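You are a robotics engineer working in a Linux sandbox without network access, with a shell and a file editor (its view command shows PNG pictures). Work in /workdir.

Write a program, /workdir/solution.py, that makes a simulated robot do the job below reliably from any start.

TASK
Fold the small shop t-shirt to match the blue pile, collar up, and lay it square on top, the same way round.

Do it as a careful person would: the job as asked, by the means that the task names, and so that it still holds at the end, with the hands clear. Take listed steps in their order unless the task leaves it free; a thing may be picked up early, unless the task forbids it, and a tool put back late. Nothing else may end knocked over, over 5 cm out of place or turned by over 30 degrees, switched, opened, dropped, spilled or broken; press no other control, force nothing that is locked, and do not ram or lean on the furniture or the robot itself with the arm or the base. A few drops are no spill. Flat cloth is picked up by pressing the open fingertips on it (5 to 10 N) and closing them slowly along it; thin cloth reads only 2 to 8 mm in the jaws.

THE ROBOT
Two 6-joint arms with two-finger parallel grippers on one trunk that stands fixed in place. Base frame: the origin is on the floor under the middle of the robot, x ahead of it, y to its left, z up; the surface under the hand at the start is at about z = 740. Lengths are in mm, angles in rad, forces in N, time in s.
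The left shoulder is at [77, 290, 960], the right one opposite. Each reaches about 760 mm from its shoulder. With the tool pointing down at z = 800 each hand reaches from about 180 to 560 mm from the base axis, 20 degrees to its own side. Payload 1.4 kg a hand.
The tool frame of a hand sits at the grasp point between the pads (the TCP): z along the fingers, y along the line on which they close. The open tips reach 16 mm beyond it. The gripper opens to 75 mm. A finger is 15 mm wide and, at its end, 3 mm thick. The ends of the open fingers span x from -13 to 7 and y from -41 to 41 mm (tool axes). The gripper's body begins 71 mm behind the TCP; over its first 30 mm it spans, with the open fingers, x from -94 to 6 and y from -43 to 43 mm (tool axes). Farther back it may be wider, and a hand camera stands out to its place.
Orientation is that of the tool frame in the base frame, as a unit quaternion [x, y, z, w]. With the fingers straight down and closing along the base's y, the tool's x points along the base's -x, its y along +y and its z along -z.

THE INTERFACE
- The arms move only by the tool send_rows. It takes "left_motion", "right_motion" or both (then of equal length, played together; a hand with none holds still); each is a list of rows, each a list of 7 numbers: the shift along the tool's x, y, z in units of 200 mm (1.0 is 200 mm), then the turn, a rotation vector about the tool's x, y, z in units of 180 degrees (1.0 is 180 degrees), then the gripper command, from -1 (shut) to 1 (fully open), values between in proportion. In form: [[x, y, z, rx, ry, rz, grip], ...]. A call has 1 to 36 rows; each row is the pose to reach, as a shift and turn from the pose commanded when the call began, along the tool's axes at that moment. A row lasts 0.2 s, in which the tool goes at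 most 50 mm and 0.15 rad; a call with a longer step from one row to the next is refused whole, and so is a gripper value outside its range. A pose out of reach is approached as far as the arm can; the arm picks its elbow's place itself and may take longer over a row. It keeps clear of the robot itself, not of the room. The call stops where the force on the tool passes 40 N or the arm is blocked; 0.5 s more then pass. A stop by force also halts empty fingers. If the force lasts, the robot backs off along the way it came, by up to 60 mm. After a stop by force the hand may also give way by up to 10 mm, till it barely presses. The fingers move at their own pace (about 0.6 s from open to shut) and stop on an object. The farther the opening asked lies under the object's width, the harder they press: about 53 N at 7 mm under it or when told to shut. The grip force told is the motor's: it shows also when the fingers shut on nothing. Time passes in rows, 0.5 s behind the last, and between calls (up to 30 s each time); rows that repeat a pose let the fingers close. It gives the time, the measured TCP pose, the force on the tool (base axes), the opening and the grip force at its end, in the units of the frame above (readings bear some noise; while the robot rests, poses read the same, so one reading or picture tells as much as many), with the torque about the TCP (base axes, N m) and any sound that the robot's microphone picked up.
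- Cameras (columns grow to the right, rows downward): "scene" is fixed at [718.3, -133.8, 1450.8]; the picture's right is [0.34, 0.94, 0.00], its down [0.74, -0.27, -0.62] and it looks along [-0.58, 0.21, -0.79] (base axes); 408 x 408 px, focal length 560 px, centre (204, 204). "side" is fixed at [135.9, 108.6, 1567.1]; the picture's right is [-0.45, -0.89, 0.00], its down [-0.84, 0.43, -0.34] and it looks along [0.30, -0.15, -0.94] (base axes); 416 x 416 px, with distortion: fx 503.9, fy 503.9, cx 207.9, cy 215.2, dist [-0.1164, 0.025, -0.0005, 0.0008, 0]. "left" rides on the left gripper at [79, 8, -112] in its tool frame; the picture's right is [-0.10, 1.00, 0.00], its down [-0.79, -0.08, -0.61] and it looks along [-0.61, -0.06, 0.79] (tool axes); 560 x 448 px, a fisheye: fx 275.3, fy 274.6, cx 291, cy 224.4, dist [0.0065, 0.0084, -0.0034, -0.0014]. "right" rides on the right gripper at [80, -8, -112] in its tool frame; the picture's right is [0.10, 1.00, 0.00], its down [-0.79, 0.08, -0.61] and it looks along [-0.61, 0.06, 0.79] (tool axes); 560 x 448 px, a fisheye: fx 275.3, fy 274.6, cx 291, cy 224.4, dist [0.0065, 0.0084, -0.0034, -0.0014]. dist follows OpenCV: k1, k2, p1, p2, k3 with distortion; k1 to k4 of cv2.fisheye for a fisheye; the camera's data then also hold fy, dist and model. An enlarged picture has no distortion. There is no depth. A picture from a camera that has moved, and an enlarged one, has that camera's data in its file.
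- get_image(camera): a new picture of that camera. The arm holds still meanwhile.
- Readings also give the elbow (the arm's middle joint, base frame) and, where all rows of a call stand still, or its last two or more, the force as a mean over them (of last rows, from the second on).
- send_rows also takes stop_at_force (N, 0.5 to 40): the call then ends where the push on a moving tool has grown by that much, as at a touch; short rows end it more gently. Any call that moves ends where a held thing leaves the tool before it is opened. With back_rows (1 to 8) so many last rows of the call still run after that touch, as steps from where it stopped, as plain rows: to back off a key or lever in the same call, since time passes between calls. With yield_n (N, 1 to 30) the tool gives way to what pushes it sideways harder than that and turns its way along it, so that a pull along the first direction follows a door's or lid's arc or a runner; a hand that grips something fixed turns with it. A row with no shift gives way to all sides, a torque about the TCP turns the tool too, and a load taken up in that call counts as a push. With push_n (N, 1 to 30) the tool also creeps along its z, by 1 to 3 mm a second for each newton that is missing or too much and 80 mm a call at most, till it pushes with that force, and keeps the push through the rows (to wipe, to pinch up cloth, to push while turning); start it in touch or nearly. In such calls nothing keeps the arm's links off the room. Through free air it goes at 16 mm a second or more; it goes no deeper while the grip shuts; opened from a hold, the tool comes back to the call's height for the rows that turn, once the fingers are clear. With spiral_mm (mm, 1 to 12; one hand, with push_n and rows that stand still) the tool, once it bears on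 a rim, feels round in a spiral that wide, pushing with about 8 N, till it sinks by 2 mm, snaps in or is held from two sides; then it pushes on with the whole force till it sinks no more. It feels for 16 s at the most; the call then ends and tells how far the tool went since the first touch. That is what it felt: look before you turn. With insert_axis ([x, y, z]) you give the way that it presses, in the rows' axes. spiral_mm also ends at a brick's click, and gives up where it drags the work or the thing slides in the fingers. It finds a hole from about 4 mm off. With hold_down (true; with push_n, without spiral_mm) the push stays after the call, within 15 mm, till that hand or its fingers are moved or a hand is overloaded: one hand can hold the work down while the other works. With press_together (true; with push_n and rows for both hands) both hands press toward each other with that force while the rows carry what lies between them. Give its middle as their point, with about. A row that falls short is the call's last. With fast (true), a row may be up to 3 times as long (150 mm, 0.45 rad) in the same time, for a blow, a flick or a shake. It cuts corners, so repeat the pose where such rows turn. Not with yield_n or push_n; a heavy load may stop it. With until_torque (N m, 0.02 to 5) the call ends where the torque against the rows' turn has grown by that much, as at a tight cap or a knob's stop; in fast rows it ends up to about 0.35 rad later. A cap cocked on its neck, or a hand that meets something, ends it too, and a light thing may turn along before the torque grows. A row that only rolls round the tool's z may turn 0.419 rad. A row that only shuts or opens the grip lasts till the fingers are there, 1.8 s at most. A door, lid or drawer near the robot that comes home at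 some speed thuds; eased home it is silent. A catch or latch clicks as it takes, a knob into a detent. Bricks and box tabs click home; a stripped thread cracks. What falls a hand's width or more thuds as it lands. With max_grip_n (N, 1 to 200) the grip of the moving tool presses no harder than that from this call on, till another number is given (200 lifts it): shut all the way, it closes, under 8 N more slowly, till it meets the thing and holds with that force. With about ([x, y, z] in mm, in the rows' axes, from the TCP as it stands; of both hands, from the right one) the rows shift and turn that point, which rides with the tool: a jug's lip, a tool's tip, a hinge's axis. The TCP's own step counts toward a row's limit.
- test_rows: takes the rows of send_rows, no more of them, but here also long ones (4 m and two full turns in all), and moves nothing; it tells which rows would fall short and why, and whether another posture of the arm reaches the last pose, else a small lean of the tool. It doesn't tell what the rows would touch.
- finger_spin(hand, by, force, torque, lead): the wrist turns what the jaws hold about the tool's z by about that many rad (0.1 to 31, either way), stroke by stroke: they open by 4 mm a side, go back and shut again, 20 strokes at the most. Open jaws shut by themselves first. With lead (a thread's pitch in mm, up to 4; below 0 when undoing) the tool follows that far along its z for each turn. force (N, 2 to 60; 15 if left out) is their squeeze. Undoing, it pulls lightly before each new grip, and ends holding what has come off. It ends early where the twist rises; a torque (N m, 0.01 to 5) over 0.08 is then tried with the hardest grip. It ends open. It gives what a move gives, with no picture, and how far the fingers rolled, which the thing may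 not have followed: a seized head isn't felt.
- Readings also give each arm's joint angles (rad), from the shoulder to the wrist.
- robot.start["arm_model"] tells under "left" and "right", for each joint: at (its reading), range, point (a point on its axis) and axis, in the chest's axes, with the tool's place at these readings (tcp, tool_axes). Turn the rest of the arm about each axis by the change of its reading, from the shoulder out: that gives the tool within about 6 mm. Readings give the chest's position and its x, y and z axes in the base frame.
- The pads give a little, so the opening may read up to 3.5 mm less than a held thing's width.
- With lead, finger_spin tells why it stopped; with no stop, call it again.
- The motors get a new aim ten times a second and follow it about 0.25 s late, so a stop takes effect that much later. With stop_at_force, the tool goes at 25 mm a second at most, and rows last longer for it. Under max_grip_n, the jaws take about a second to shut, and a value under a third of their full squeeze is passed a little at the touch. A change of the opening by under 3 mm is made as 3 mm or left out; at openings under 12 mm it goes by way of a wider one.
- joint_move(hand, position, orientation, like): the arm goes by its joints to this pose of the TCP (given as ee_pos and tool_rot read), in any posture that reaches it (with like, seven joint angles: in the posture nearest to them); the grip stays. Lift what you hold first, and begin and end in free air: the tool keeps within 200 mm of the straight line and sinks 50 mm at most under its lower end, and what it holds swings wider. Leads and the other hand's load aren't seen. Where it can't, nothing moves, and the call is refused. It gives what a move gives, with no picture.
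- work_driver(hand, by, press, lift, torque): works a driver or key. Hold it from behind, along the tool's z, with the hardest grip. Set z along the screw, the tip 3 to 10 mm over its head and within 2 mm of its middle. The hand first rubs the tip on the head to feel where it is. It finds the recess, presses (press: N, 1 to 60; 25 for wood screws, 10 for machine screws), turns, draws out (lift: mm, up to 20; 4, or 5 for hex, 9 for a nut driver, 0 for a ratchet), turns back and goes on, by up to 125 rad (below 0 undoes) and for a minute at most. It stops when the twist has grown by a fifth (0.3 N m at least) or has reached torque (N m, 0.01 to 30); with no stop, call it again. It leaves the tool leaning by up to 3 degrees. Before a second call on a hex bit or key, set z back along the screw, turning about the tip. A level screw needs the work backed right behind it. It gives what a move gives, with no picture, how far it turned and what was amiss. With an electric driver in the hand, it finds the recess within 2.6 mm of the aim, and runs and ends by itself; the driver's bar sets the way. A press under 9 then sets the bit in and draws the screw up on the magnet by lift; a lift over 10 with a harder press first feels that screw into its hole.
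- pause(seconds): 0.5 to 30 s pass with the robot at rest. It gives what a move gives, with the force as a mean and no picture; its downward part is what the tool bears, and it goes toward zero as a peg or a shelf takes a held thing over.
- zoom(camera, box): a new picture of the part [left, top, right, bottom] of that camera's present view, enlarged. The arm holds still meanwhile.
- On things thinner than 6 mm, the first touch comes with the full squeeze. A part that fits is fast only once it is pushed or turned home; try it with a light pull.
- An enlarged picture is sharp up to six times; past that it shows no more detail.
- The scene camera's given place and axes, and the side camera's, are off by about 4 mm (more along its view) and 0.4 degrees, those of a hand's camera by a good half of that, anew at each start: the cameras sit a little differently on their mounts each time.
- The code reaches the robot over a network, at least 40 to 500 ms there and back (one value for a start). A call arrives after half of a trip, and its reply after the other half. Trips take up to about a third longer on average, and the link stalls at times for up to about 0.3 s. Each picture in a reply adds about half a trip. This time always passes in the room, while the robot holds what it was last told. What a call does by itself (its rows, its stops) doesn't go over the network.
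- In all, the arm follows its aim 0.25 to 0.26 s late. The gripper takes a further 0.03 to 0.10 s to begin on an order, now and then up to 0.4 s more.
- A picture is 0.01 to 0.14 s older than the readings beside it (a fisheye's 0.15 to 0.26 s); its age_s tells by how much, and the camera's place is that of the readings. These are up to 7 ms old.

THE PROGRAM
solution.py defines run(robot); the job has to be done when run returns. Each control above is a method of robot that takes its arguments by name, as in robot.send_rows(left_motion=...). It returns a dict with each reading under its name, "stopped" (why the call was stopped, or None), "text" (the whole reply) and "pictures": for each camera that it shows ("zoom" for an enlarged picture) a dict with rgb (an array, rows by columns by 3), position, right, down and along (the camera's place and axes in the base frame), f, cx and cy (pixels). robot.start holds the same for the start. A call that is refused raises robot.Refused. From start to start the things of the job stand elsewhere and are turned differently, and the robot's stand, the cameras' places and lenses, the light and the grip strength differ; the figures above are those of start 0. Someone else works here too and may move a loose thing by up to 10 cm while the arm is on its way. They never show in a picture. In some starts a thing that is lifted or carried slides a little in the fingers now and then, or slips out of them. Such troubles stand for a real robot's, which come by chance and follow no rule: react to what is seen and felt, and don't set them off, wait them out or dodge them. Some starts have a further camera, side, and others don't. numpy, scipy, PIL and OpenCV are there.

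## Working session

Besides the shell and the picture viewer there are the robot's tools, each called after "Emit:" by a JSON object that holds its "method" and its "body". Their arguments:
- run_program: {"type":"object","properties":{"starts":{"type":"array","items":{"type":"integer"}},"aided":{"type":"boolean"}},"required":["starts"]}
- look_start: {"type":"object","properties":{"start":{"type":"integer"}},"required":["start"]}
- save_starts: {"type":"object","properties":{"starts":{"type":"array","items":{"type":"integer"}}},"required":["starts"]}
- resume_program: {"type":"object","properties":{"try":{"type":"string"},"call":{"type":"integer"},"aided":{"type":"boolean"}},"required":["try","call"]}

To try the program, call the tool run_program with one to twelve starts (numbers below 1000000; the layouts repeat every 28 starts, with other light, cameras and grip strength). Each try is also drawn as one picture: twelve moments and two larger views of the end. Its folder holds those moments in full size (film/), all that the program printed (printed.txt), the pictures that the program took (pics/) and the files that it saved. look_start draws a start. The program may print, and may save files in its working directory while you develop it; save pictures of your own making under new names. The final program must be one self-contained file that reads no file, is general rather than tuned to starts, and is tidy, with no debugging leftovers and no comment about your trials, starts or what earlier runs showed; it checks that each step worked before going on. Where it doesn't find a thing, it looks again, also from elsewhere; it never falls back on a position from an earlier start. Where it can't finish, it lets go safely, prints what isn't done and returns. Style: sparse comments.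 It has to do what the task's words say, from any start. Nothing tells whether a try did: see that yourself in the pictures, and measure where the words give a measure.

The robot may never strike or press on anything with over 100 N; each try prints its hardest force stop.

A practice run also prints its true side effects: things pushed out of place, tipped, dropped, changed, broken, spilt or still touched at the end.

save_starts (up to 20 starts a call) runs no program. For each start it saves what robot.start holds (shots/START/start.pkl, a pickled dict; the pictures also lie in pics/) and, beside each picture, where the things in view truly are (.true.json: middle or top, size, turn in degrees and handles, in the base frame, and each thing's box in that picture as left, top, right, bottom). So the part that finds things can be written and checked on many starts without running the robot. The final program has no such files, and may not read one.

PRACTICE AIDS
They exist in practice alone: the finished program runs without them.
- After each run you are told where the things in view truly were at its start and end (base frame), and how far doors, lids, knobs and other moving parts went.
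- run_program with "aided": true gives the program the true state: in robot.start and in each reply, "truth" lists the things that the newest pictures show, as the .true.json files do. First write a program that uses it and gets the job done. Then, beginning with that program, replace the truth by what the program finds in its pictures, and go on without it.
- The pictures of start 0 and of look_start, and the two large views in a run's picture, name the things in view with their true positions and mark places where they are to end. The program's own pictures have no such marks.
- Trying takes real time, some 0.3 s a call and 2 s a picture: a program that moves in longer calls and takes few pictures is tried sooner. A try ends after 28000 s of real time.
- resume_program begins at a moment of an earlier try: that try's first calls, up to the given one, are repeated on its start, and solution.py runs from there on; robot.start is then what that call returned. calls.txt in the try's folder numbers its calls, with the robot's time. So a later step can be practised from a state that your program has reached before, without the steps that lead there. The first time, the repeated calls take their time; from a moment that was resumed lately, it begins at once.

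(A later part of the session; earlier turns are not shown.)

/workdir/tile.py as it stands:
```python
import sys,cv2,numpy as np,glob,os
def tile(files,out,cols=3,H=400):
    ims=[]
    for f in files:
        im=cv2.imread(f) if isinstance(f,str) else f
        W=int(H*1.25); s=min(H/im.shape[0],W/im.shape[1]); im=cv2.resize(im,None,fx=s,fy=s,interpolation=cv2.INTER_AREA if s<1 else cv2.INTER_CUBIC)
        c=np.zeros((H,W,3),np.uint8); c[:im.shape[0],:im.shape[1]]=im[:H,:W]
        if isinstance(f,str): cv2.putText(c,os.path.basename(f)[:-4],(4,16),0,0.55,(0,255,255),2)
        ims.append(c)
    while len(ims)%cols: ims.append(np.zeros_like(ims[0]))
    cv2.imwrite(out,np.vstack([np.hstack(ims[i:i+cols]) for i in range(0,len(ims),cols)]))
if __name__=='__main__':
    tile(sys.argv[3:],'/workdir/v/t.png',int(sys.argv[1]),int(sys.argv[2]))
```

View /workdir/v/t.png

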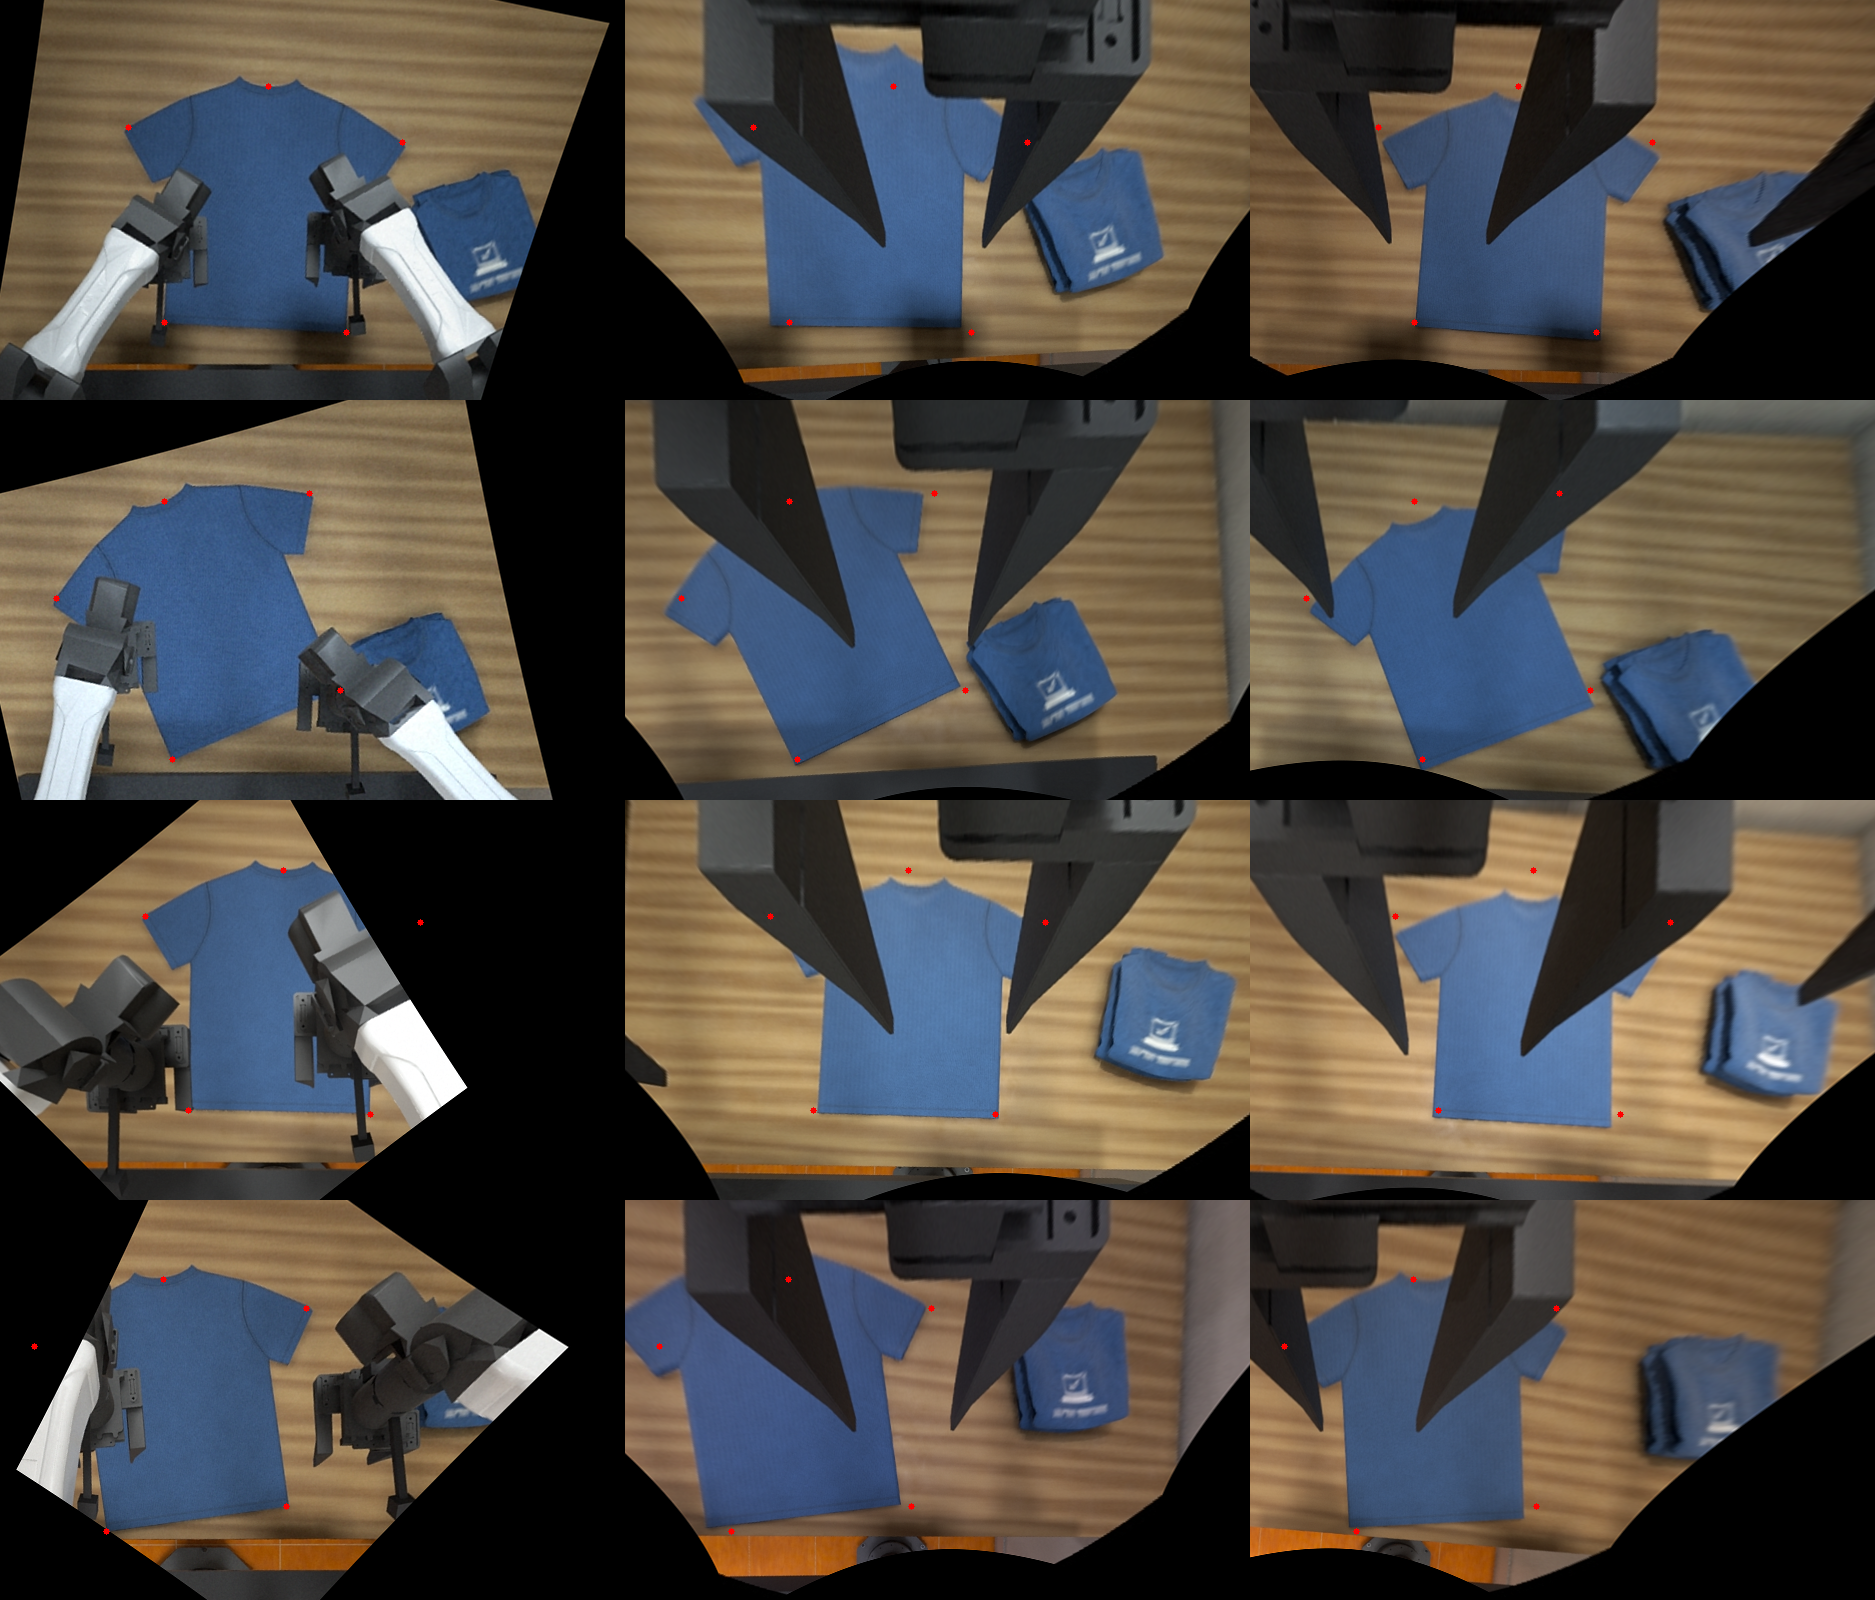

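```bash
cd /workdir; cat > lib0.py <<'E'
import numpy as np, cv2, pickle, time
from scipy.spatial.transform import Rotation as Rot
np.set_printoptions(precision=1,suppress=True,linewidth=150)
R0=np.diag([-1.,1,-1])
def ori(yaw,tilt=0,roll=0):
    return Rot.from_euler('ZYZ',[yaw,-tilt,roll],degrees=True).as_matrix()@R0
BASE={'left':np.array([60,300.]),'right':np.array([60,-300.])}
def az(h,p):
    d=np.array(p[:2])-BASE[h]; return np.degrees(np.arctan2(d[1],d[0]))
def rot2(a):
    a=np.radians(a); return np.array([[np.cos(a),-np.sin(a)],[np.sin(a),np.cos(a)]])
def G(w): return float(np.clip(w/37.5-1,-1,1))
T0=time.time()
class Bot:
    def __init__(s,robot):
        s.r=robot; s.last=robot.start; s.cmd={}; s.grip={}; s.log=[]
        for h in BASE:
            s.cmd[h]=s.pose(h); s.grip[h]=-1 if s.last[h+'_finger_force']>10 else G(s.last[h+'_width'])
    def pose(s,h):
        return np.array(s.last[h+'_ee_pos'],float),Rot.from_quat(s.last[h+'_tool_rot']).as_matrix()
    def show(s,tag,hs=BASE):
        for h in hs:
            p,R=s.pose(h)
            print(f"{tag} t={s.last['time_s']:.1f}/{time.time()-T0:.0f} {h} p={p} err={p-s.cmd[h][0]} rerr={np.degrees(Rot.from_matrix(R@s.cmd[h][1].T).as_rotvec())} F={np.array(s.last[h+'_contact_force'])} w={s.last[h+'_width']} gf={s.last[h+'_finger_force']} stop={(s.last['stopped'] or '')[:150]}")
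    def rows(s,poses,**kw):
        n=len(next(iter(poses.values())))
        for i in range(0,n,36):
            a={}
            for h,ps in poses.items():
                P,R=s.cmd[h]
                a[h+'_motion']=[[*map(float,R.T@(p-P)/200),*map(float,Rot.from_matrix(R.T@Q).as_rotvec()/np.pi),float(g)] for p,Q,g in ps[i:i+36]]
            s.last=s.r.send_rows(**a,**kw); s.log.append(s.last)
            extra=[l for l in s.last['text'].split('\n') if not l.startswith(('left','right','time_s','chest','stopped'))]
            if extra: print('   >>',extra)
            for h,ps in poses.items():
                p,Q,g=ps[i:i+36][-1]
                if s.last['stopped']:
                    path=[(*s.cmd[h],s.grip[h])]+ps[i:i+36]; m=s.pose(h)[0]; best=1e9
                    for (a0,Q0,g0),(a1,Q1,g1) in zip(path,path[1:]):
                        d=a1-a0; t=np.clip((m-a0)@d/(d@d+1e-9),0,1); e=np.linalg.norm(a0+t*d-m)
                        if e<best: best=e; p,Q,g=a0+t*d,Q0@Rot.from_rotvec(t*Rot.from_matrix(Q0.T@Q1).as_rotvec()).as_matrix(),g1
                s.cmd[h]=(p,Q); s.grip[h]=g
            if s.last['stopped']: print('   !!',s.last['stopped'][:200]); return False
        return True
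    def path(s,step=35,n=None,hold=0,kw={},**t):
        o={h:[] for h in t}; cur={h:(*s.cmd[h],s.grip[h]) for h in t}
        for j in range(len(next(iter(t.values())))):
            need=1
            for h in t:
                v=t[h][j]; P,R,_=cur[h]; need=max(need,np.linalg.norm(np.array(v[0])-P)/step,Rot.from_matrix(R.T@v[1]).magnitude()/0.13)
            m=max(n or 1,int(np.ceil(need)))
            for h in t:
                v=t[h][j]; P,R,g0=cur[h]; w=Rot.from_matrix(R.T@v[1]).as_rotvec(); g=v[2] if len(v)>2 else g0
                o[h]+=[(P+(np.array(v[0])-P)*k/m,R@Rot.from_rotvec(w*k/m).as_matrix(),g0+(g-g0)*k/m) for k in range(1,m+1)]
                cur[h]=o[h][-1]
        for h in t: o[h]+=[o[h][-1]]*hold
        return s.rows(o,**kw)
    def move(s,step=35,n=None,hold=0,kw={},**t):
        return s.path(step,n,hold,kw,**{h:[v] for h,v in t.items()})
    def shift(s,step=35,n=None,hold=0,kw={},g=None,**t):
        return s.move(step,n,hold,kw,**{h:(s.cmd[h][0]+v,s.cmd[h][1],s.grip[h] if g is None else g) for h,v in t.items()})
    def touch(s,h,depth=45,f=4):
        s.shift(step=5,kw=dict(stop_at_force=f),**{h:np.array([0,0,-depth])}); s.show('touch',[h])
    def pic(s,*cams):
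        for c in cams:
            r=s.r.get_image(camera=c); s.log.append(r)
        return r
    def truth(s):
        for t in s.log[-1].get('truth',[]): print('   truth',{k:v for k,v in t.items() if k not in('corners','size','box','foot_top_z')})
    def save(s):
        pickle.dump(s.log,open('log.pkl','wb'))
def shirt_frame(T):
    sh=[t for t in T if 'own_corners' in t][0]
    c=np.array(sh['own_corners'])[:,:2]; o=(c[0]+c[1])/2; d=np.array(sh['neck'][:2])-o
    a=np.degrees(np.arctan2(d[1],d[0]))
    return (lambda u,v,z=0: np.r_[o+rot2(a)@[u,v],z]),a
def park(b):
    b.move(step=45,right=([280,-420,950],ori(0,10)),left=([280,450,950],ori(0,10)))
E
cat > e2.py <<'E'
def run(robot):
    b=Bot(robot)
    S,a=shirt_frame(robot.start['truth'])
    pl,pr=S(150,90,785),S(230,-130,785)
    b.move(left=(pl,ori(-20)),right=(pr,ori(10))); b.show('above')
    b.touch('left'); b.touch('right')
    b.shift(left=np.array([0,0,-5]),right=np.array([0,0,-5])); b.show('press')
    b.pic('side')
    b.shift(step=12,left=np.array([-30,100,0]),right=np.array([-30,100,0])); b.show('slide')
    b.pic('side'); b.truth()
    c=(b.cmd['left'][0]+b.cmd['right'][0])/2
    def turned(h,t):
        P,R=b.cmd[h]; Z=Rot.from_euler('z',t,degrees=True).as_matrix(); return (c+Z@(P-c)+[0,-t*-1.0,0],Z@R)
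    b.path(step=12,left=[turned('left',-t) for t in range(5,50,5)],right=[turned('right',-t) for t in range(5,50,5)]); b.show('turn')
    b.pic('side'); b.truth()
    b.shift(left=np.array([0,0,120]),right=np.array([0,0,120]))
    park(b); b.pic('side'); b.truth()
    b.move(right=([424,-450,830],ori(20))); b.touch('right',60); b.pic('right'); b.truth()
    b.shift(right=np.array([0,0,-5])); b.show('press',['right'])
    b.shift(step=8,right=np.array([0,-30,0])); b.show('slide',['right'])
    b.pic('right','side'); b.truth()
    b.shift(right=np.array([0,0,120])); b.pic('right'); b.truth()
    b.save()
E
cat lib0.py e2.py > solution.py
```

```text
(no output)
```

Emit:
{"method": "run_program", "body": {"starts": [1], "aided": true}}

```text
start 1: the program ran to its end; ended at 32 s after 21 calls; force stops 0; side effects: none; picture: runs/006_start1/film.png
truly, at the start (base frame, mm): small shop t-shirt middle [505.0, -23.0, 742.0], its own corners (two of the hem, then the upper outer ends) [[236.0, -192.0, 742.0], [255.0, 172.0, 743.0], [646.0, 244.0, 743.0], [617.0, -304.0, 743.0]], the middle of its top edge [729.0, -35.0, 742.0], 100% lying open; folded blue t-shirt middle [424.0, -450.0, 771.0], turned -70.0 degrees; folded blue t-shirt middle [433.0, -438.0, 750.0], turned -73.0 degrees
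truly, at the end (base frame, mm): small shop t-shirt middle [460.0, 28.0, 744.0], its own corners (two of the hem, then the upper outer ends) [[205.0, -71.0, 749.0], [294.0, 243.0, 751.0], [650.0, 251.0, 745.0], [462.0, -261.0, 742.0]], the middle of its top edge [649.0, -40.0, 742.0], 90% lying open; folded blue t-shirt middle [424.0, -451.0, 771.0], turned -71.0 degrees; folded blue t-shirt middle [433.0, -438.0, 750.0], turned -73.0 degrees; red pack middle [463.0, 770.0, 751.0], turned 0.0 degrees
 'tilt': 0}
   truth {'name': 'folded blue t-shirt', 'centre': [433.0, -438.0, 750.0], 'yaw': -73.0, 'tilt': 0}
   truth {'name': 'red pack', 'centre': [463.0, 770.0, 751.0], 'yaw': 0.0, 'tilt': 0}
   !! stopped in row 12 (right hand): the force on the tool changed by as much as was asked; the commanded pose now lies on the row's line, as far along as the tool got
touch t=26.0/76 right p=[ 426.4 -450.8  798.1] err=[ 2.4 -0.8 -0. ] rerr=[ 0.7 -2.1 -1.1] F=[-0.6 -0.3  0.5] w=75.0 gf=0.1 stop=stopped in row 12 (right hand): the force on the tool changed by as much as was asked; the commanded pose now lies on the row's line, as far along as 
   truth {'name': 'small shop t-shirt', 'centre': [460.0, 28.0, 744.0], 'top_z': 776.0, 'own_corners': [[205.0, -71.0, 749.0], [294.0, 243.0, 751.0], [650.0, 251.0, 745.0], [462.0, -261.0, 742.0]], 'lies_open': 0.9, 'neck': [649.0, -40.0, 742.0]}
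   truth {'name': 'folded blue t-shirt', 'centre': [424.0, -450.0, 770.0], 'yaw': -70.0, 'tilt': 0}
   truth {'name': 'folded blue t-shirt', 'centre': [433.0, -438.0, 750.0], 'yaw': -73.0, 'tilt': 0}
   truth {'name': 'red pack', 'centre': [463.0, 770.0, 751.0], 'yaw': 0.0, 'tilt': 0}
press t=27.5/78 right p=[ 427.1 -450.8  797.7] err=[ 3.1 -0.8  4.6] rerr=[ 0.6 -2.2 -1.1] F=[ 1.4 -0.5  1.3] w=75.0 gf=0.0 stop=
slide t=29.1/79 right p=[ 427.6 -474.8  799.7] err=[3.6 5.2 6.6] rerr=[ 0.8 -3.  -1.2] F=[-4.7  4.   2.5] w=74.9 gf=0.1 stop=
   truth {'name': 'small shop t-shirt', 'centre': [460.0, 28.0, 744.0], 'top_z': 776.0, 'own_corners': [[205.0, -71.0, 749.0], [294.0, 243.0, 751.0], [650.0, 251.0, 745.0], [462.0, -261.0, 742.0]], 'lies_open': 0.9, 'neck': [649.0, -40.0, 742.0]}
   truth {'name': 'folded blue t-shirt', 'centre': [424.0, -451.0, 771.0], 'yaw': -70.0, 'tilt': 0}
   truth {'name': 'folded blue t-shirt', 'centre': [433.0, -438.0, 750.0], 'yaw': -73.0, 'tilt': 0}
   truth {'name': 'red pack', 'centre': [463.0, 770.0, 751.0], 'yaw': 0.0, 'tilt': 0}
   truth {'name': 'small shop t-shirt', 'centre': [460.0, 28.0, 744.0], 'top_z': 776.0, 'own_corners': [[205.0, -71.0, 749.0], [294.0, 243.0, 751.0], [650.0, 251.0, 745.0], [462.0, -261.0, 742.0]], 'lies_open': 0.9, 'neck': [649.0, -40.0, 742.0]}
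   truth {'name': 'folded blue t-shirt', 'centre': [424.0, -451.0, 771.0], 'yaw': -71.0, 'tilt': 0}
   truth {'name': 'folded blue t-shirt', 'centre': [433.0, -438.0, 750.0], 'yaw': -73.0, 'tilt': 0}
   truth {'name': 'red pack', 'centre': [463.0, 770.0, 751.0], 'yaw': 0.0, 'tilt': 0}
```

```bash
cd /workdir; d=$(ls -d runs/* | tail -1); cat $d/printed.txt; ls $d/pics/*.png; python3 tile.py 3 400 $(ls $d/pics/*.png | grep -v 000_)
```

```text
above t=2.1/1 left p=[395.8  78.1 789.7] err=[-4.1  6.   4.7] rerr=[0.8 0.2 1.7] F=[-2.9  3.2  0.2] w=75.0 gf=0.1 stop=
above t=2.1/1 right p=[ 466.1 -148.3  789.2] err=[-2.4  3.4  4.2] rerr=[ 0.7 -0.5 -0.8] F=[-5.4 -1.6  0.4] w=75.0 gf=0.1 stop=
   !! stopped in row 9 (left hand): the force on the tool changed by as much as was asked; the commanded pose now lies on the row's line, as far along as the tool got
touch t=4.9/6 left p=[407.1  72.2 760.1] err=[ 7.2  0.1 -0. ] rerr=[-0.2 -1.4  0.7] F=[1.3 0.5 2.1] w=74.9 gf=0.0 stop=stopped in row 9 (left hand): the force on the tool changed by as much as was asked; the commanded pose now lies on the row's line, as far along as th
touch t=7.6/16 right p=[ 473.9 -146.1  757.9] err=[ 5.4  5.6 17.9] rerr=[ 1.1 -1.9 -0.2] F=[-0.3  0.9  3. ] w=75.0 gf=0.0 stop=
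press t=8.5/20 left p=[407.4  72.4 760.2] err=[7.5 0.3 5.1] rerr=[-0.2 -1.4  0.8] F=[-1.3  1.7  1.8] w=74.9 gf=0.1 stop=
press t=8.5/20 right p=[ 473.9 -145.9  757. ] err=[ 5.4  5.8 22. ] rerr=[ 1.2 -2.  -0.2] F=[-0.7  0.1  2.8] w=75.0 gf=0.1 stop=
slide t=11.6/34 left p=[384.6 155.6 758.4] err=[ 14.7 -16.5   3.3] rerr=[-2.4 -3.1  1.1] F=[ 3.5 -3.4  3.2] w=75.0 gf=0.0 stop=
slide t=11.6/34 right p=[446.5 -53.8 758.3] err=[ 8.  -2.1 23.3] rerr=[ 1.1 -2.   0.1] F=[-5.3 -5.5  4.4] w=74.8 gf=0.0 stop=
   truth {'name': 'small shop t-shirt', 'centre': [480.0, 49.0, 742.0], 'top_z': 762.0, 'own_corners': [[223.0, -116.0, 742.0], [236.0, 248.0, 742.0], [633.0, 304.0, 741.0], [570.0, -234.0, 743.0]], 'lies_open': 1.0, 'neck': [700.0, 27.0, 742.0]}
   truth {'name': 'folded blue t-shirt', 'centre': [433.0, -438.0, 750.0], 'yaw': -73.0, 'tilt': 0}
   truth {'name': 'folded blue t-shirt', 'centre': [424.0, -450.0, 771.0], 'yaw': -70.0, 'tilt': 0}
turn t=15.8/58 left p=[464.  119.7 762. ] err=[4.9 1.1 6.9] rerr=[-1.2 -1.7  2.1] F=[-5.2  4.   0.7] w=75.0 gf=0.0 stop=
turn t=15.8/58 right p=[383.7 -70.3 761.7] err=[34.4 17.9 26.7] rerr=[ 3.6 -7.3  0.7] F=[ 6.5  0.5 11.3] w=74.8 gf=0.0 stop=
   truth {'name': 'small shop t-shirt', 'centre': [464.0, 30.0, 744.0], 'top_z': 771.0, 'own_corners': [[206.0, -71.0, 750.0], [294.0, 243.0, 751.0], [649.0, 258.0, 743.0], [473.0, -259.0, 742.0]], 'lies_open': 0.91, 'neck': [654.0, -33.0, 742.0]}
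   truth {'name': 'folded blue t-shirt', 'centre': [433.0, -438.0, 750.0], 'yaw': -73.0, 'tilt': 0}
   truth {'name': 'folded blue t-shirt', 'centre': [424.0, -450.0, 771.0], 'yaw': -70.0, 'tilt': 0}
   truth {'name': 'small shop t-shirt', 'centre': [460.0, 28.0, 744.0], 'top_z': 776.0, 'own_corners': [[205.0, -71.0, 749.0], [294.0, 243.0, 751.0], [650.0, 251.0, 745.0], [462.0, -261.0, 742.0]], 'lies_open': 0.9, 'neck': [649.0, -40.0, 742.0]}
   truth {'name': 'folded blue t-shirt', 'centre': [424.0, -450.0, 771.0], 'yaw': -70.0, 'tilt': 0}
   truth {'name': 'folded blue t-shirt', 'centre': [433.0, -438.0, 750.0], 'yaw': -73.0, 'tilt': 0}
   truth {'name': 'red pack', 'centre': [463.0, 770.0, 751.0], 'yaw': 0.0, 'tilt': 0}
   !! stopped in row 12 (right hand): the force on the tool changed by as much as was asked; the commanded pose now lies on the row's line, as far along as the tool got
touch t=26.0/76 right p=[ 426.4 -450.8  798.1] err=[ 2.4 -0.8 -0. ] rerr=[ 0.7 -2.1 -1.1] F=[-0.6 -0.3  0.5] w=75.0 gf=0.1 stop=stopped in row 12 (right hand): the force on the tool changed by as much as was asked; the commanded pose now lies on the row's line, as far along as 
   truth {'name': 'small shop t-shirt', 'centre': [460.0, 28.0, 744.0], 'top_z': 776.0, 'own_corners': [[205.0, -71.0, 749.0], [294.0, 243.0, 751.0], [650.0, 251.0, 745.0], [462.0, -261.0, 742.0]], 'lies_open': 0.9, 'neck': [649.0, -40.0, 742.0]}
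   truth {'name': 'folded blue t-shirt', 'centre': [424.0, -450.0, 770.0], 'yaw': -70.0, 'tilt': 0}
   truth {'name': 'folded blue t-shirt', 'centre': [433.0, -438.0, 750.0], 'yaw': -73.0, 'tilt': 0}
   truth {'name': 'red pack', 'centre': [463.0, 770.0, 751.0], 'yaw': 0.0, 'tilt': 0}
press t=27.5/78 right p=[ 427.1 -450.8  797.7] err=[ 3.1 -0.8  4.6] rerr=[ 0.6 -2.2 -1.1] F=[ 1.4 -0.5  1.3] w=75.0 gf=0.0 stop=
slide t=29.1/79 right p=[ 427.6 -474.8  799.7] err=[3.6 5.2 6.6] rerr=[ 0.8 -3.  -1.2] F=[-4.7  4.   2.5] w=74.9 gf=0.1 stop=
   truth {'name': 'small shop t-shirt', 'centre': [460.0, 28.0, 744.0], 'top_z': 776.0, 'own_corners': [[205.0, -71.0, 749.0], [294.0, 243.0, 751.0], [650.0, 251.0, 745.0], [462.0, -261.0, 742.0]], 'lies_open': 0.9, 'neck': [649.0, -40.0, 742.0]}
   truth {'name': 'folded blue t-shirt', 'centre': [424.0, -451.0, 771.0], 'yaw': -70.0, 'tilt': 0}
   truth {'name': 'folded blue t-shirt', 'centre': [433.0, -438.0, 750.0], 'yaw': -73.0, 'tilt': 0}
   truth {'name': 'red pack', 'centre': [463.0, 770.0, 751.0], 'yaw': 0.0, 'tilt': 0}
   truth {'name': 'small shop t-shirt', 'centre': [460.0, 28.0, 744.0], 'top_z': 776.0, 'own_corners': [[205.0, -71.0, 749.0], [294.0, 243.0, 751.0], [650.0, 251.0, 745.0], [462.0, -261.0, 742.0]], 'lies_open': 0.9, 'neck': [649.0, -40.0, 742.0]}
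   truth {'name': 'folded blue t-shirt', 'centre': [424.0, -451.0, 771.0], 'yaw': -71.0, 'tilt': 0}
   truth {'name': 'folded blue t-shirt', 'centre': [433.0, -438.0, 750.0], 'yaw': -73.0, 'tilt': 0}
   truth {'name': 'red pack', 'centre': [463.0, 770.0, 751.0], 'yaw': 0.0, 'tilt': 0}
runs/006_start1/pics/000_left.png
runs/006_start1/pics/000_right.png
runs/006_start1/pics/000_scene.png
runs/006_start1/pics/000_side.png
runs/006_start1/pics/006_side.png
runs/006_start1/pics/008_side.png
runs/006_start1/pics/011_side.png
runs/006_start1/pics/014_side.png
runs/006_start1/pics/018_right.png
runs/006_start1/pics/022_right.png
runs/006_start1/pics/023_side.png
runs/006_start1/pics/025_right.png
```

View /workdir/v/t.png

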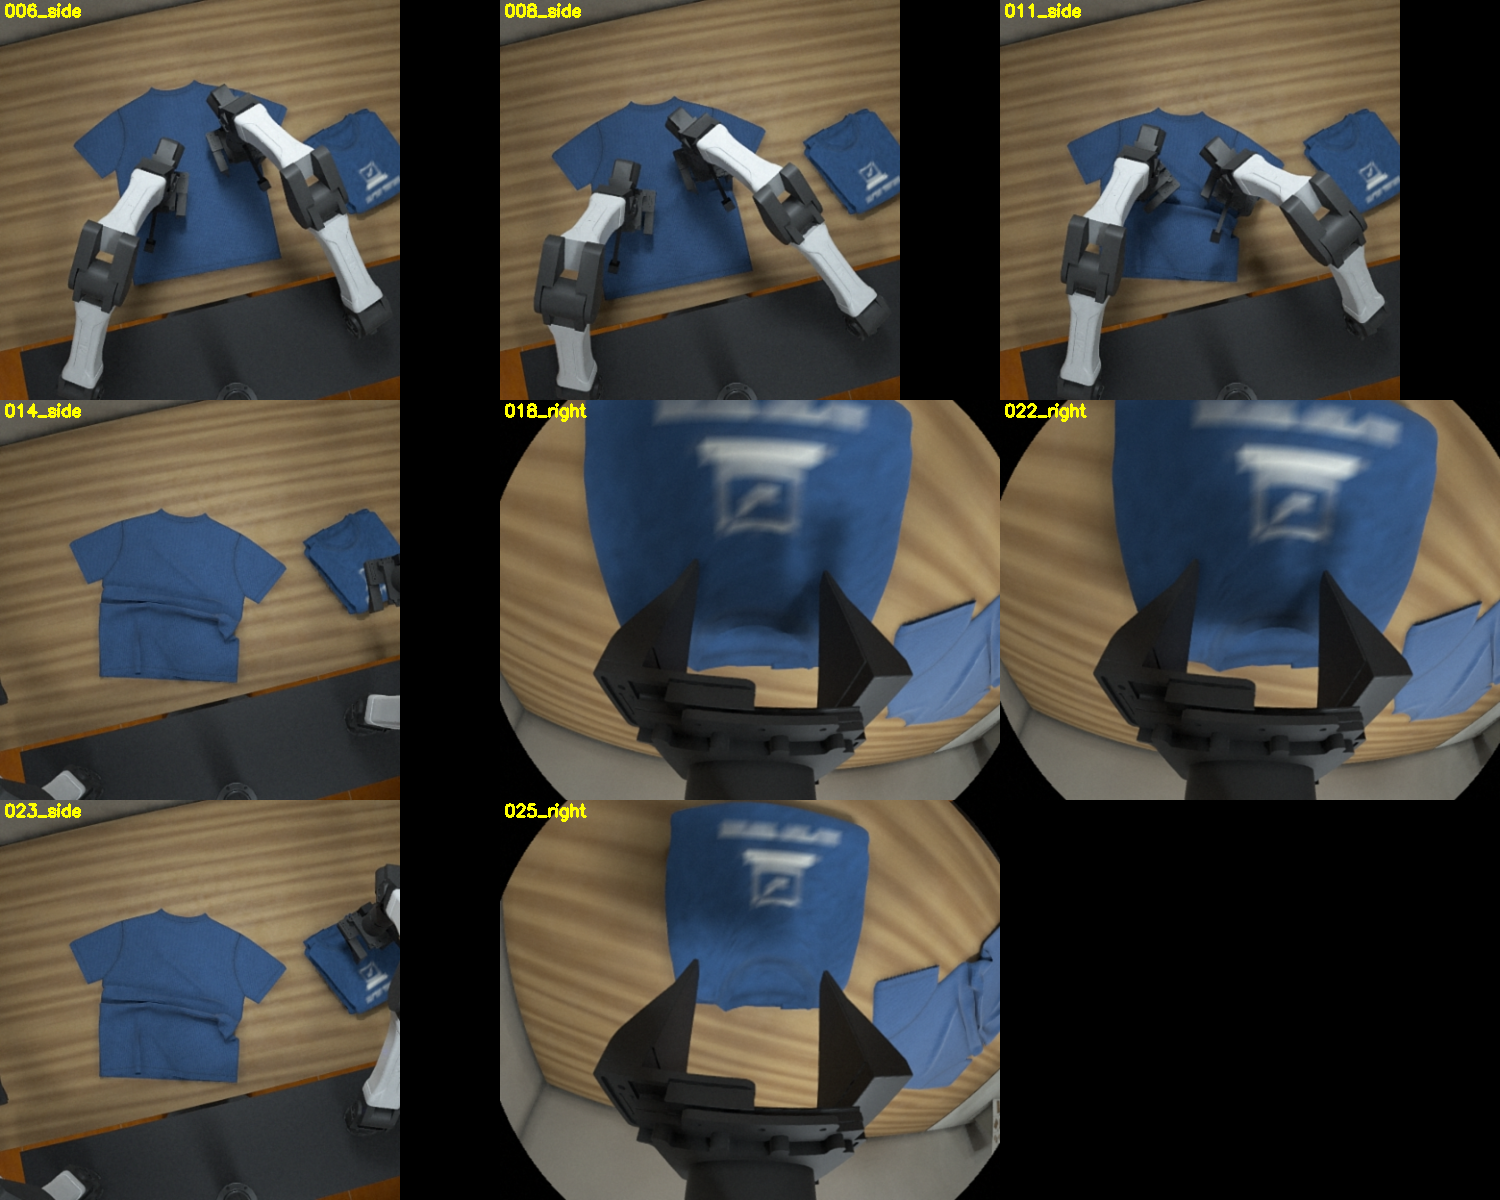

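```bash
cd /workdir; cat > e3.py <<'E'
def run(robot):
    b=Bot(robot)
    S,a=shirt_frame(robot.start['truth'])
    b.move(step=45,right=([300,-520,950],ori(-30,10),-1),left=([300,520,950],ori(30,10),-1))
    b.pic('side','scene')
    poses=[((300,200,990),(-10,0,0)),((330,100,990),(-30,10,30)),((400,100,960),(-20,0,20)),((450,200,1000),(-10,20,-30)),((300,60,950),(-40,0,-30)),((480,60,920),(-30,10,80)),
       ((540,100,900),(-20,20,20)),((280,150,800),(0,0,0)),((600,200,800),(-10,30,0)),((580,-20,810),(-30,45,0)),((300,-100,820),(-55,10,55)),((420,250,980),(-5,10,-80)),((300,200,990),(-10,0,0))]
    for h,sg in (('left',1),('right',-1)):
        for p,o in poses:
            b.move(step=45,hold=2,**{h:([p[0],sg*p[1],p[2]],ori(sg*o[0],o[1],sg*o[2]))}); b.show('v',[h]); b.pic(h)
        b.move(step=45,**{h:([300,sg*520,950],ori(sg*30,10))})
    b.save()
E
cat lib0.py e3.py > solution.py
```

```text
(no output)
```

Emit:
{"method": "run_program", "body": {"starts": [1,4,7], "aided": true}}

```text
start 1: the program ran to its end; ended at 90 s after 57 calls; force stops 0; side effects: none; picture: runs/007_start1/film.png
truly, at the start (base frame, mm): small shop t-shirt middle [505.0, -23.0, 742.0], its own corners (two of the hem, then the upper outer ends) [[236.0, -192.0, 742.0], [255.0, 172.0, 743.0], [646.0, 244.0, 743.0], [617.0, -304.0, 743.0]], the middle of its top edge [729.0, -35.0, 742.0], 100% lying open; folded blue t-shirt middle [424.0, -450.0, 771.0], turned -70.0 degrees; folded blue t-shirt middle [433.0, -438.0, 750.0], turned -73.0 degrees
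truly, at the end (base frame, mm): small shop t-shirt middle [505.0, -23.0, 742.0], its own corners (two of the hem, then the upper outer ends) [[236.0, -192.0, 742.0], [255.0, 172.0, 743.0], [646.0, 244.0, 743.0], [617.0, -304.0, 743.0]], the middle of its top edge [729.0, -35.0, 742.0], 100% lying open; folded blue t-shirt middle [424.0, -450.0, 771.0], turned -70.0 degrees; folded blue t-shirt middle [433.0, -438.0, 750.0], turned -73.0 degrees; red pack middle [463.0, 770.0, 751.0], turned 0.0 degrees; blue mouse middle [433.0, 865.0, 754.0], turned -90.0 degrees
r=[-0.3  0.6 -1.2] F=[-6.7  2.3 -1.9] w=0.0 gf=41.4 stop=
v t=24.2/16 left p=[534.3  98.  905.8] err=[-5.7 -2.   5.8] rerr=[-0.2  0.4  0.3] F=[-3.9  1.1 -0.1] w=0.0 gf=41.4 stop=
v t=27.2/19 left p=[279.  152.7 797.3] err=[-1.   2.7 -2.7] rerr=[ 0.7  1.  -0.2] F=[ 2.8 -1.1 -0.9] w=0.0 gf=41.7 stop=
v t=30.5/21 left p=[594.3 200.2 805.3] err=[-5.7  0.2  5.3] rerr=[0.1 0.3 0.4] F=[-6.9  0.7  1. ] w=0.0 gf=41.8 stop=
v t=33.1/23 left p=[572.9 -19.9 815.6] err=[-7.1  0.1  5.6] rerr=[ 0.1  0.8 -0.6] F=[-6.4  3.3  2.1] w=0.0 gf=41.5 stop=
v t=36.1/25 left p=[304.1 -99.2 809.5] err=[  4.1   0.8 -10.5] rerr=[ 0.7 -0.4 -0.3] F=[ 4.  -5.6 -0.8] w=0.0 gf=41.6 stop=
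v t=40.2/28 left p=[422.7 246.7 976. ] err=[ 2.7 -3.3 -4. ] rerr=[-0.4 -0.1  0.6] F=[ 2.6 -1.9  0.5] w=0.0 gf=41.7 stop=
v t=44.1/30 left p=[306.7 202.  988.1] err=[ 6.7  2.  -1.9] rerr=[ 0.6 -0.6 -0.2] F=[ 4.5 -0.7  1.7] w=0.0 gf=41.3 stop=
v t=49.8/34 right p=[ 297.5 -200.7  989. ] err=[-2.5 -0.7 -1. ] rerr=[ 0.4 -0.2  0.2] F=[-3.9 -1.8 -3.3] w=0.0 gf=37.5 stop=
v t=52.0/36 right p=[ 325.3 -103.2  990.9] err=[-4.7 -3.2  0.9] rerr=[0.  0.7 0.5] F=[-1.3 -1.3 -0.7] w=0.0 gf=37.9 stop=
v t=54.1/38 right p=[401.1 -96.7 960.6] err=[1.1 3.3 0.6] rerr=[ 0.7 -0.8 -0.3] F=[-5.4 -2.2 -2.4] w=0.0 gf=38.2 stop=
v t=57.0/40 right p=[ 449.1 -199.1  992.9] err=[-0.9  0.9 -7.1] rerr=[-0.9  1.4 -0.6] F=[5.4 3.8 2.2] w=0.0 gf=37.5 stop=
v t=59.6/42 right p=[300.5 -60.6 952.1] err=[ 0.5 -0.6  2.1] rerr=[ 0.1 -0.8 -0.1] F=[-2.5 -2.5 -1.5] w=0.0 gf=37.5 stop=
v t=64.6/45 right p=[471.7 -58.8 925.2] err=[-8.3  1.2  5.2] rerr=[0.1 0.4 1.1] F=[-6.3 -2.7 -2.5] w=0.0 gf=38.0 stop=
v t=67.7/48 right p=[535.  -98.9 907.9] err=[-5.   1.1  7.9] rerr=[-0.  -0.1 -0.2] F=[-6.5 -2.3 -1.3] w=0.0 gf=38.2 stop=
v t=70.8/50 right p=[ 279.4 -152.1  795.8] err=[-0.6 -2.1 -4.2] rerr=[-0.7  0.9  0.1] F=[ 3.   2.3 -1.3] w=0.0 gf=38.6 stop=
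v t=74.0/52 right p=[ 597.1 -199.8  807.5] err=[-2.9  0.2  7.5] rerr=[-0.4 -0.3 -0.6] F=[-7.2 -0.5 -0.2] w=0.0 gf=38.0 stop=
v t=76.6/54 right p=[574.9  17.  815.4] err=[-5.1 -3.   5.4] rerr=[-0.2  0.7 -0.3] F=[-6.3 -3.4  1. ] w=0.0 gf=38.5 stop=
v t=79.6/56 right p=[303.2  99.2 809.5] err=[  3.2  -0.8 -10.5] rerr=[-0.8 -0.3  0.6] F=[ 3.6  4.8 -1.5] w=0.0 gf=37.9 stop=
v t=83.7/59 right p=[ 419.5 -248.   972.3] err=[-0.5  2.  -7.7] rerr=[ 0.2  0.8 -0.5] F=[ 1.3  0.4 -2.2] w=0.0 gf=37.5 stop=
v t=87.5/61 right p=[ 306.8 -201.6  987.4] err=[ 6.8 -1.6 -2.6] rerr=[-0.5 -0.4  0.3] F=[3.5 1.3 1.3] w=0.0 gf=38.0 stop=

start 4: the program ran to its end; ended at 73 s after 57 calls; force stops 0; side effects: none; picture: runs/007_start4/film.png
truly, at the start (base frame, mm): small shop t-shirt middle [535.0, -62.0, 742.0], its own corners (two of the hem, then the upper outer ends) [[272.0, -240.0, 742.0], [279.0, 125.0, 743.0], [667.0, 210.0, 743.0], [657.0, -339.0, 743.0]], the middle of its top edge [759.0, -66.0, 742.0], 100% lying open
truly, at the end (base frame, mm): small shop t-shirt middle [535.0, -62.0, 742.0], its own corners (two of the hem, then the upper outer ends) [[272.0, -240.0, 742.0], [279.0, 125.0, 743.0], [667.0, 210.0, 743.0], [657.0, -339.0, 743.0]], the middle of its top edge [759.0, -66.0, 742.0], 100% lying open; folded blue t-shirt middle [469.0, -550.0, 771.0], turned -103.0 degrees; folded blue t-shirt middle [479.0, -552.0, 750.0], turned -106.0 degrees; red pack middle [463.0, 770.0, 751.0], turned 0.0 degrees; blue mouse middle [433.0, 865.0, 754.0], turned -90.0 degrees
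r=[-0.1  0.6 -1.1] F=[-7.   2.5 -2. ] w=0.0 gf=37.9 stop=
v t=19.6/15 left p=[533.6  99.2 904.4] err=[-6.4 -0.8  4.4] rerr=[-0.1  0.6  0.4] F=[-7.3  2.5 -2.1] w=0.0 gf=37.8 stop=
v t=22.1/17 left p=[281.6 150.5 792.8] err=[ 1.6  0.5 -7.2] rerr=[ 0.8  1.  -0.2] F=[ 3.3 -0.3 -0.4] w=0.0 gf=38.3 stop=
v t=24.7/19 left p=[595.1 197.6 803.6] err=[-4.9 -2.4  3.6] rerr=[0.2 0.2 0.5] F=[-8.4 -0.3  0.9] w=0.0 gf=38.3 stop=
v t=26.8/20 left p=[571.4 -21.8 815.3] err=[-8.6 -1.8  5.3] rerr=[-0.2  0.8 -0.7] F=[-5.7  3.2  1.2] w=0.0 gf=37.6 stop=
v t=29.2/22 left p=[300.6 -98.3 804.8] err=[  0.6   1.7 -15.2] rerr=[ 1.5 -0.  -0.6] F=[ 2.2 -2.7 -0.6] w=0.0 gf=38.4 stop=
v t=32.6/25 left p=[420.2 246.1 972.1] err=[ 0.2 -3.9 -7.9] rerr=[-0.3  0.7  0.8] F=[ 2.2 -0.8 -1.4] w=0.0 gf=38.1 stop=
v t=35.9/27 left p=[306.3 200.3 986.8] err=[ 6.3  0.3 -3.2] rerr=[ 0.2 -0.2 -0.6] F=[ 2.8 -1.3  1.7] w=0.0 gf=38.1 stop=
v t=40.7/31 right p=[ 295.7 -201.8  987. ] err=[-4.3 -1.8 -3. ] rerr=[ 0.2 -0.2  0.6] F=[-4.2 -2.  -2.8] w=0.0 gf=38.0 stop=
v t=42.3/32 right p=[ 323.8 -103.4  988.4] err=[-6.2 -3.4 -1.6] rerr=[-0.2  1.1  0.5] F=[-4.5 -3.  -2.2] w=0.0 gf=38.3 stop=
v t=43.8/34 right p=[398.7 -99.7 959.4] err=[-1.3  0.3 -0.6] rerr=[ 0.  -0.5 -0.3] F=[-5.3 -3.1 -2.1] w=0.0 gf=37.9 stop=
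v t=46.0/36 right p=[ 449.7 -198.6  998. ] err=[-0.3  1.4 -2. ] rerr=[-0.7  0.7 -0.8] F=[4.8 2.1 1.5] w=0.0 gf=37.7 stop=
v t=48.1/38 right p=[305.2 -60.5 953.6] err=[ 5.2 -0.5  3.6] rerr=[ 0.6 -1.   0.2] F=[-1.4 -1.8  0.3] w=0.0 gf=38.1 stop=
v t=52.5/41 right p=[472.2 -59.5 924.1] err=[-7.8  0.5  4.1] rerr=[0.  0.8 1.1] F=[-6.3 -2.9 -1.5] w=0.0 gf=37.6 stop=
v t=55.0/43 right p=[536.2 -97.7 909.8] err=[-3.8  2.3  9.8] rerr=[ 0.5 -0.4 -0.5] F=[-0.9 -0.5  0.6] w=0.0 gf=38.2 stop=
v t=57.4/45 right p=[ 279.1 -153.   799.4] err=[-0.9 -3.  -0.6] rerr=[-0.9  0.9  0.2] F=[ 3.1  0.7 -0.9] w=0.0 gf=38.3 stop=
v t=60.0/47 right p=[ 592.3 -198.9  806.1] err=[-7.7  1.1  6.1] rerr=[-0.4  0.1 -0.7] F=[-7.5 -1.   1.3] w=0.0 gf=37.9 stop=
v t=62.1/48 right p=[574.5  19.5 815.3] err=[-5.5 -0.5  5.3] rerr=[0.2 0.7 0.4] F=[-5.9 -4.   0.7] w=0.0 gf=38.3 stop=
v t=64.5/50 right p=[302.4  98.7 811.3] err=[ 2.4 -1.3 -8.7] rerr=[-0.9 -0.3  0.7] F=[ 3.   4.4 -1.1] w=0.0 gf=38.0 stop=
v t=68.0/53 right p=[ 421.9 -246.2  975.1] err=[ 1.9  3.8 -4.9] rerr=[ 0.1  0.7 -0.8] F=[ 0.6  0.6 -1.8] w=0.0 gf=38.2 stop=
v t=71.2/56 right p=[ 305.7 -202.9  989.9] err=[ 5.7 -2.9 -0.1] rerr=[-0.4 -0.5  0.6] F=[3.6 1.5 1.6] w=0.0 gf=37.9 stop=

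start 7: the program ran to its end; ended at 75 s after 57 calls; force stops 0; side effects: none; picture: runs/007_start7/film.png
truly, at the start (base frame, mm): small shop t-shirt middle [520.0, 143.0, 742.0], its own corners (two of the hem, then the upper outer ends) [[287.0, -73.0, 742.0], [238.0, 289.0, 743.0], [608.0, 432.0, 743.0], [683.0, -111.0, 743.0]], the middle of its top edge [742.0, 174.0, 742.0], 100% lying open; folded blue t-shirt middle [553.0, -400.0, 771.0], turned -82.0 degrees; folded blue t-shirt middle [565.0, -389.0, 750.0], turned -85.0 degrees
truly, at the end (base frame, mm): small shop t-shirt middle [520.0, 143.0, 742.0], its own corners (two of the hem, then the upper outer ends) [[287.0, -73.0, 742.0], [238.0, 289.0, 743.0], [608.0, 432.0, 743.0], [683.0, -111.0, 743.0]], the middle of its top edge [742.0, 174.0, 742.0], 100% lying open; folded blue t-shirt middle [553.0, -400.0, 771.0], turned -82.0 degrees; folded blue t-shirt middle [565.0, -389.0, 750.0], turned -85.0 degrees
rerr=[-0.2  0.4 -0.9] F=[-4.3  2.  -1.4] w=0.0 gf=42.7 stop=
v t=20.1/15 left p=[533.6  99.4 905.2] err=[-6.4 -0.6  5.2] rerr=[0.1 0.6 0.7] F=[-7.3  3.  -1.5] w=0.0 gf=42.9 stop=
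v t=22.6/17 left p=[279.9 151.4 795.6] err=[-0.1  1.4 -4.4] rerr=[ 0.7  1.3 -0.2] F=[ 3.4 -1.  -1.4] w=0.0 gf=42.6 stop=
v t=25.3/19 left p=[596.7 199.4 805.2] err=[-3.3 -0.6  5.2] rerr=[0.4 0.1 0.9] F=[-7.   0.6  0.2] w=0.0 gf=43.2 stop=
v t=27.4/21 left p=[574.3 -19.6 815.7] err=[-5.7  0.4  5.7] rerr=[ 0.2  0.7 -0.1] F=[-6.8  3.4  1.7] w=0.0 gf=43.1 stop=
v t=29.9/23 left p=[ 300.7 -100.8  808.3] err=[  0.7  -0.8 -11.7] rerr=[ 0.7 -0.6 -0.7] F=[ 2.7 -4.8 -1.4] w=0.0 gf=42.5 stop=
v t=33.4/25 left p=[419.5 246.1 971.4] err=[-0.5 -3.9 -8.6] rerr=[-0.2  0.7  0.7] F=[ 1.8 -0.6 -0.5] w=0.0 gf=42.9 stop=
v t=36.7/27 left p=[306.1 200.5 988.4] err=[ 6.1  0.5 -1.6] rerr=[ 0.6 -0.3 -0.6] F=[ 4.1 -1.5  2. ] w=0.0 gf=43.1 stop=
v t=41.6/31 right p=[ 298.7 -200.6  989.4] err=[-1.3 -0.6 -0.6] rerr=[ 0.4 -0.5  0.4] F=[-3.1 -1.7 -1.5] w=0.0 gf=42.6 stop=
v t=43.3/32 right p=[ 323.8 -105.1  988.6] err=[-6.2 -5.1 -1.4] rerr=[0.  1.  0.5] F=[-3.  -4.2 -1.9] w=0.0 gf=42.9 stop=
v t=44.8/34 right p=[399.1 -97.4 960.2] err=[-0.9  2.6  0.2] rerr=[ 0.6 -0.5 -0.5] F=[-5.8 -2.5 -1.7] w=0.0 gf=42.9 stop=
v t=47.1/35 right p=[ 449.8 -197.4  993.7] err=[-0.2  2.6 -6.3] rerr=[-0.8  1.4 -0.6] F=[5.4 2.6 0.9] w=0.0 gf=43.1 stop=
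v t=49.2/37 right p=[302.5 -59.6 950.4] err=[2.5 0.4 0.4] rerr=[ 0.1 -0.8 -0.4] F=[-2.2 -2.4 -1. ] w=0.0 gf=42.6 stop=
v t=53.8/40 right p=[471.6 -58.5 924.7] err=[-8.4  1.5  4.7] rerr=[0.3 0.6 1.3] F=[-7.9 -2.6 -2. ] w=0.0 gf=42.8 stop=
v t=56.3/42 right p=[535.2 -97.4 906.4] err=[-4.8  2.6  6.4] rerr=[ 0.2  0.2 -0.3] F=[-8.6 -2.4 -2.1] w=0.0 gf=42.7 stop=
v t=58.8/44 right p=[ 277.  -154.9  795.5] err=[-3.  -4.9 -4.5] rerr=[-0.9  1.4  0.1] F=[ 3.8  0.1 -1. ] w=0.0 gf=42.4 stop=
v t=61.5/46 right p=[ 596.5 -200.3  807.3] err=[-3.5 -0.3  7.3] rerr=[-0.2 -0.1 -0.8] F=[-7.  -0.3  0.6] w=0.0 gf=42.5 stop=
v t=63.6/48 right p=[575.2  15.7 815.4] err=[-4.8 -4.3  5.4] rerr=[-0.1  0.9 -0.2] F=[-6.8 -2.9  1.5] w=0.0 gf=42.7 stop=
v t=66.1/49 right p=[304.4  98.6 811.4] err=[ 4.4 -1.4 -8.6] rerr=[-0.8 -0.5  0.6] F=[ 3.8  5.1 -1.1] w=0.0 gf=43.0 stop=
v t=69.6/52 right p=[ 421.5 -247.3  974.7] err=[ 1.5  2.7 -5.3] rerr=[ 0.3  0.6 -0.7] F=[ 2.1  0.8 -0.5] w=0.0 gf=42.7 stop=
v t=72.9/54 right p=[ 307.3 -201.9  988.6] err=[ 7.3 -1.9 -1.4] rerr=[-0.5 -0.4  0.6] F=[3.3 0.3 0.8] w=0.0 gf=42.7 stop=
```

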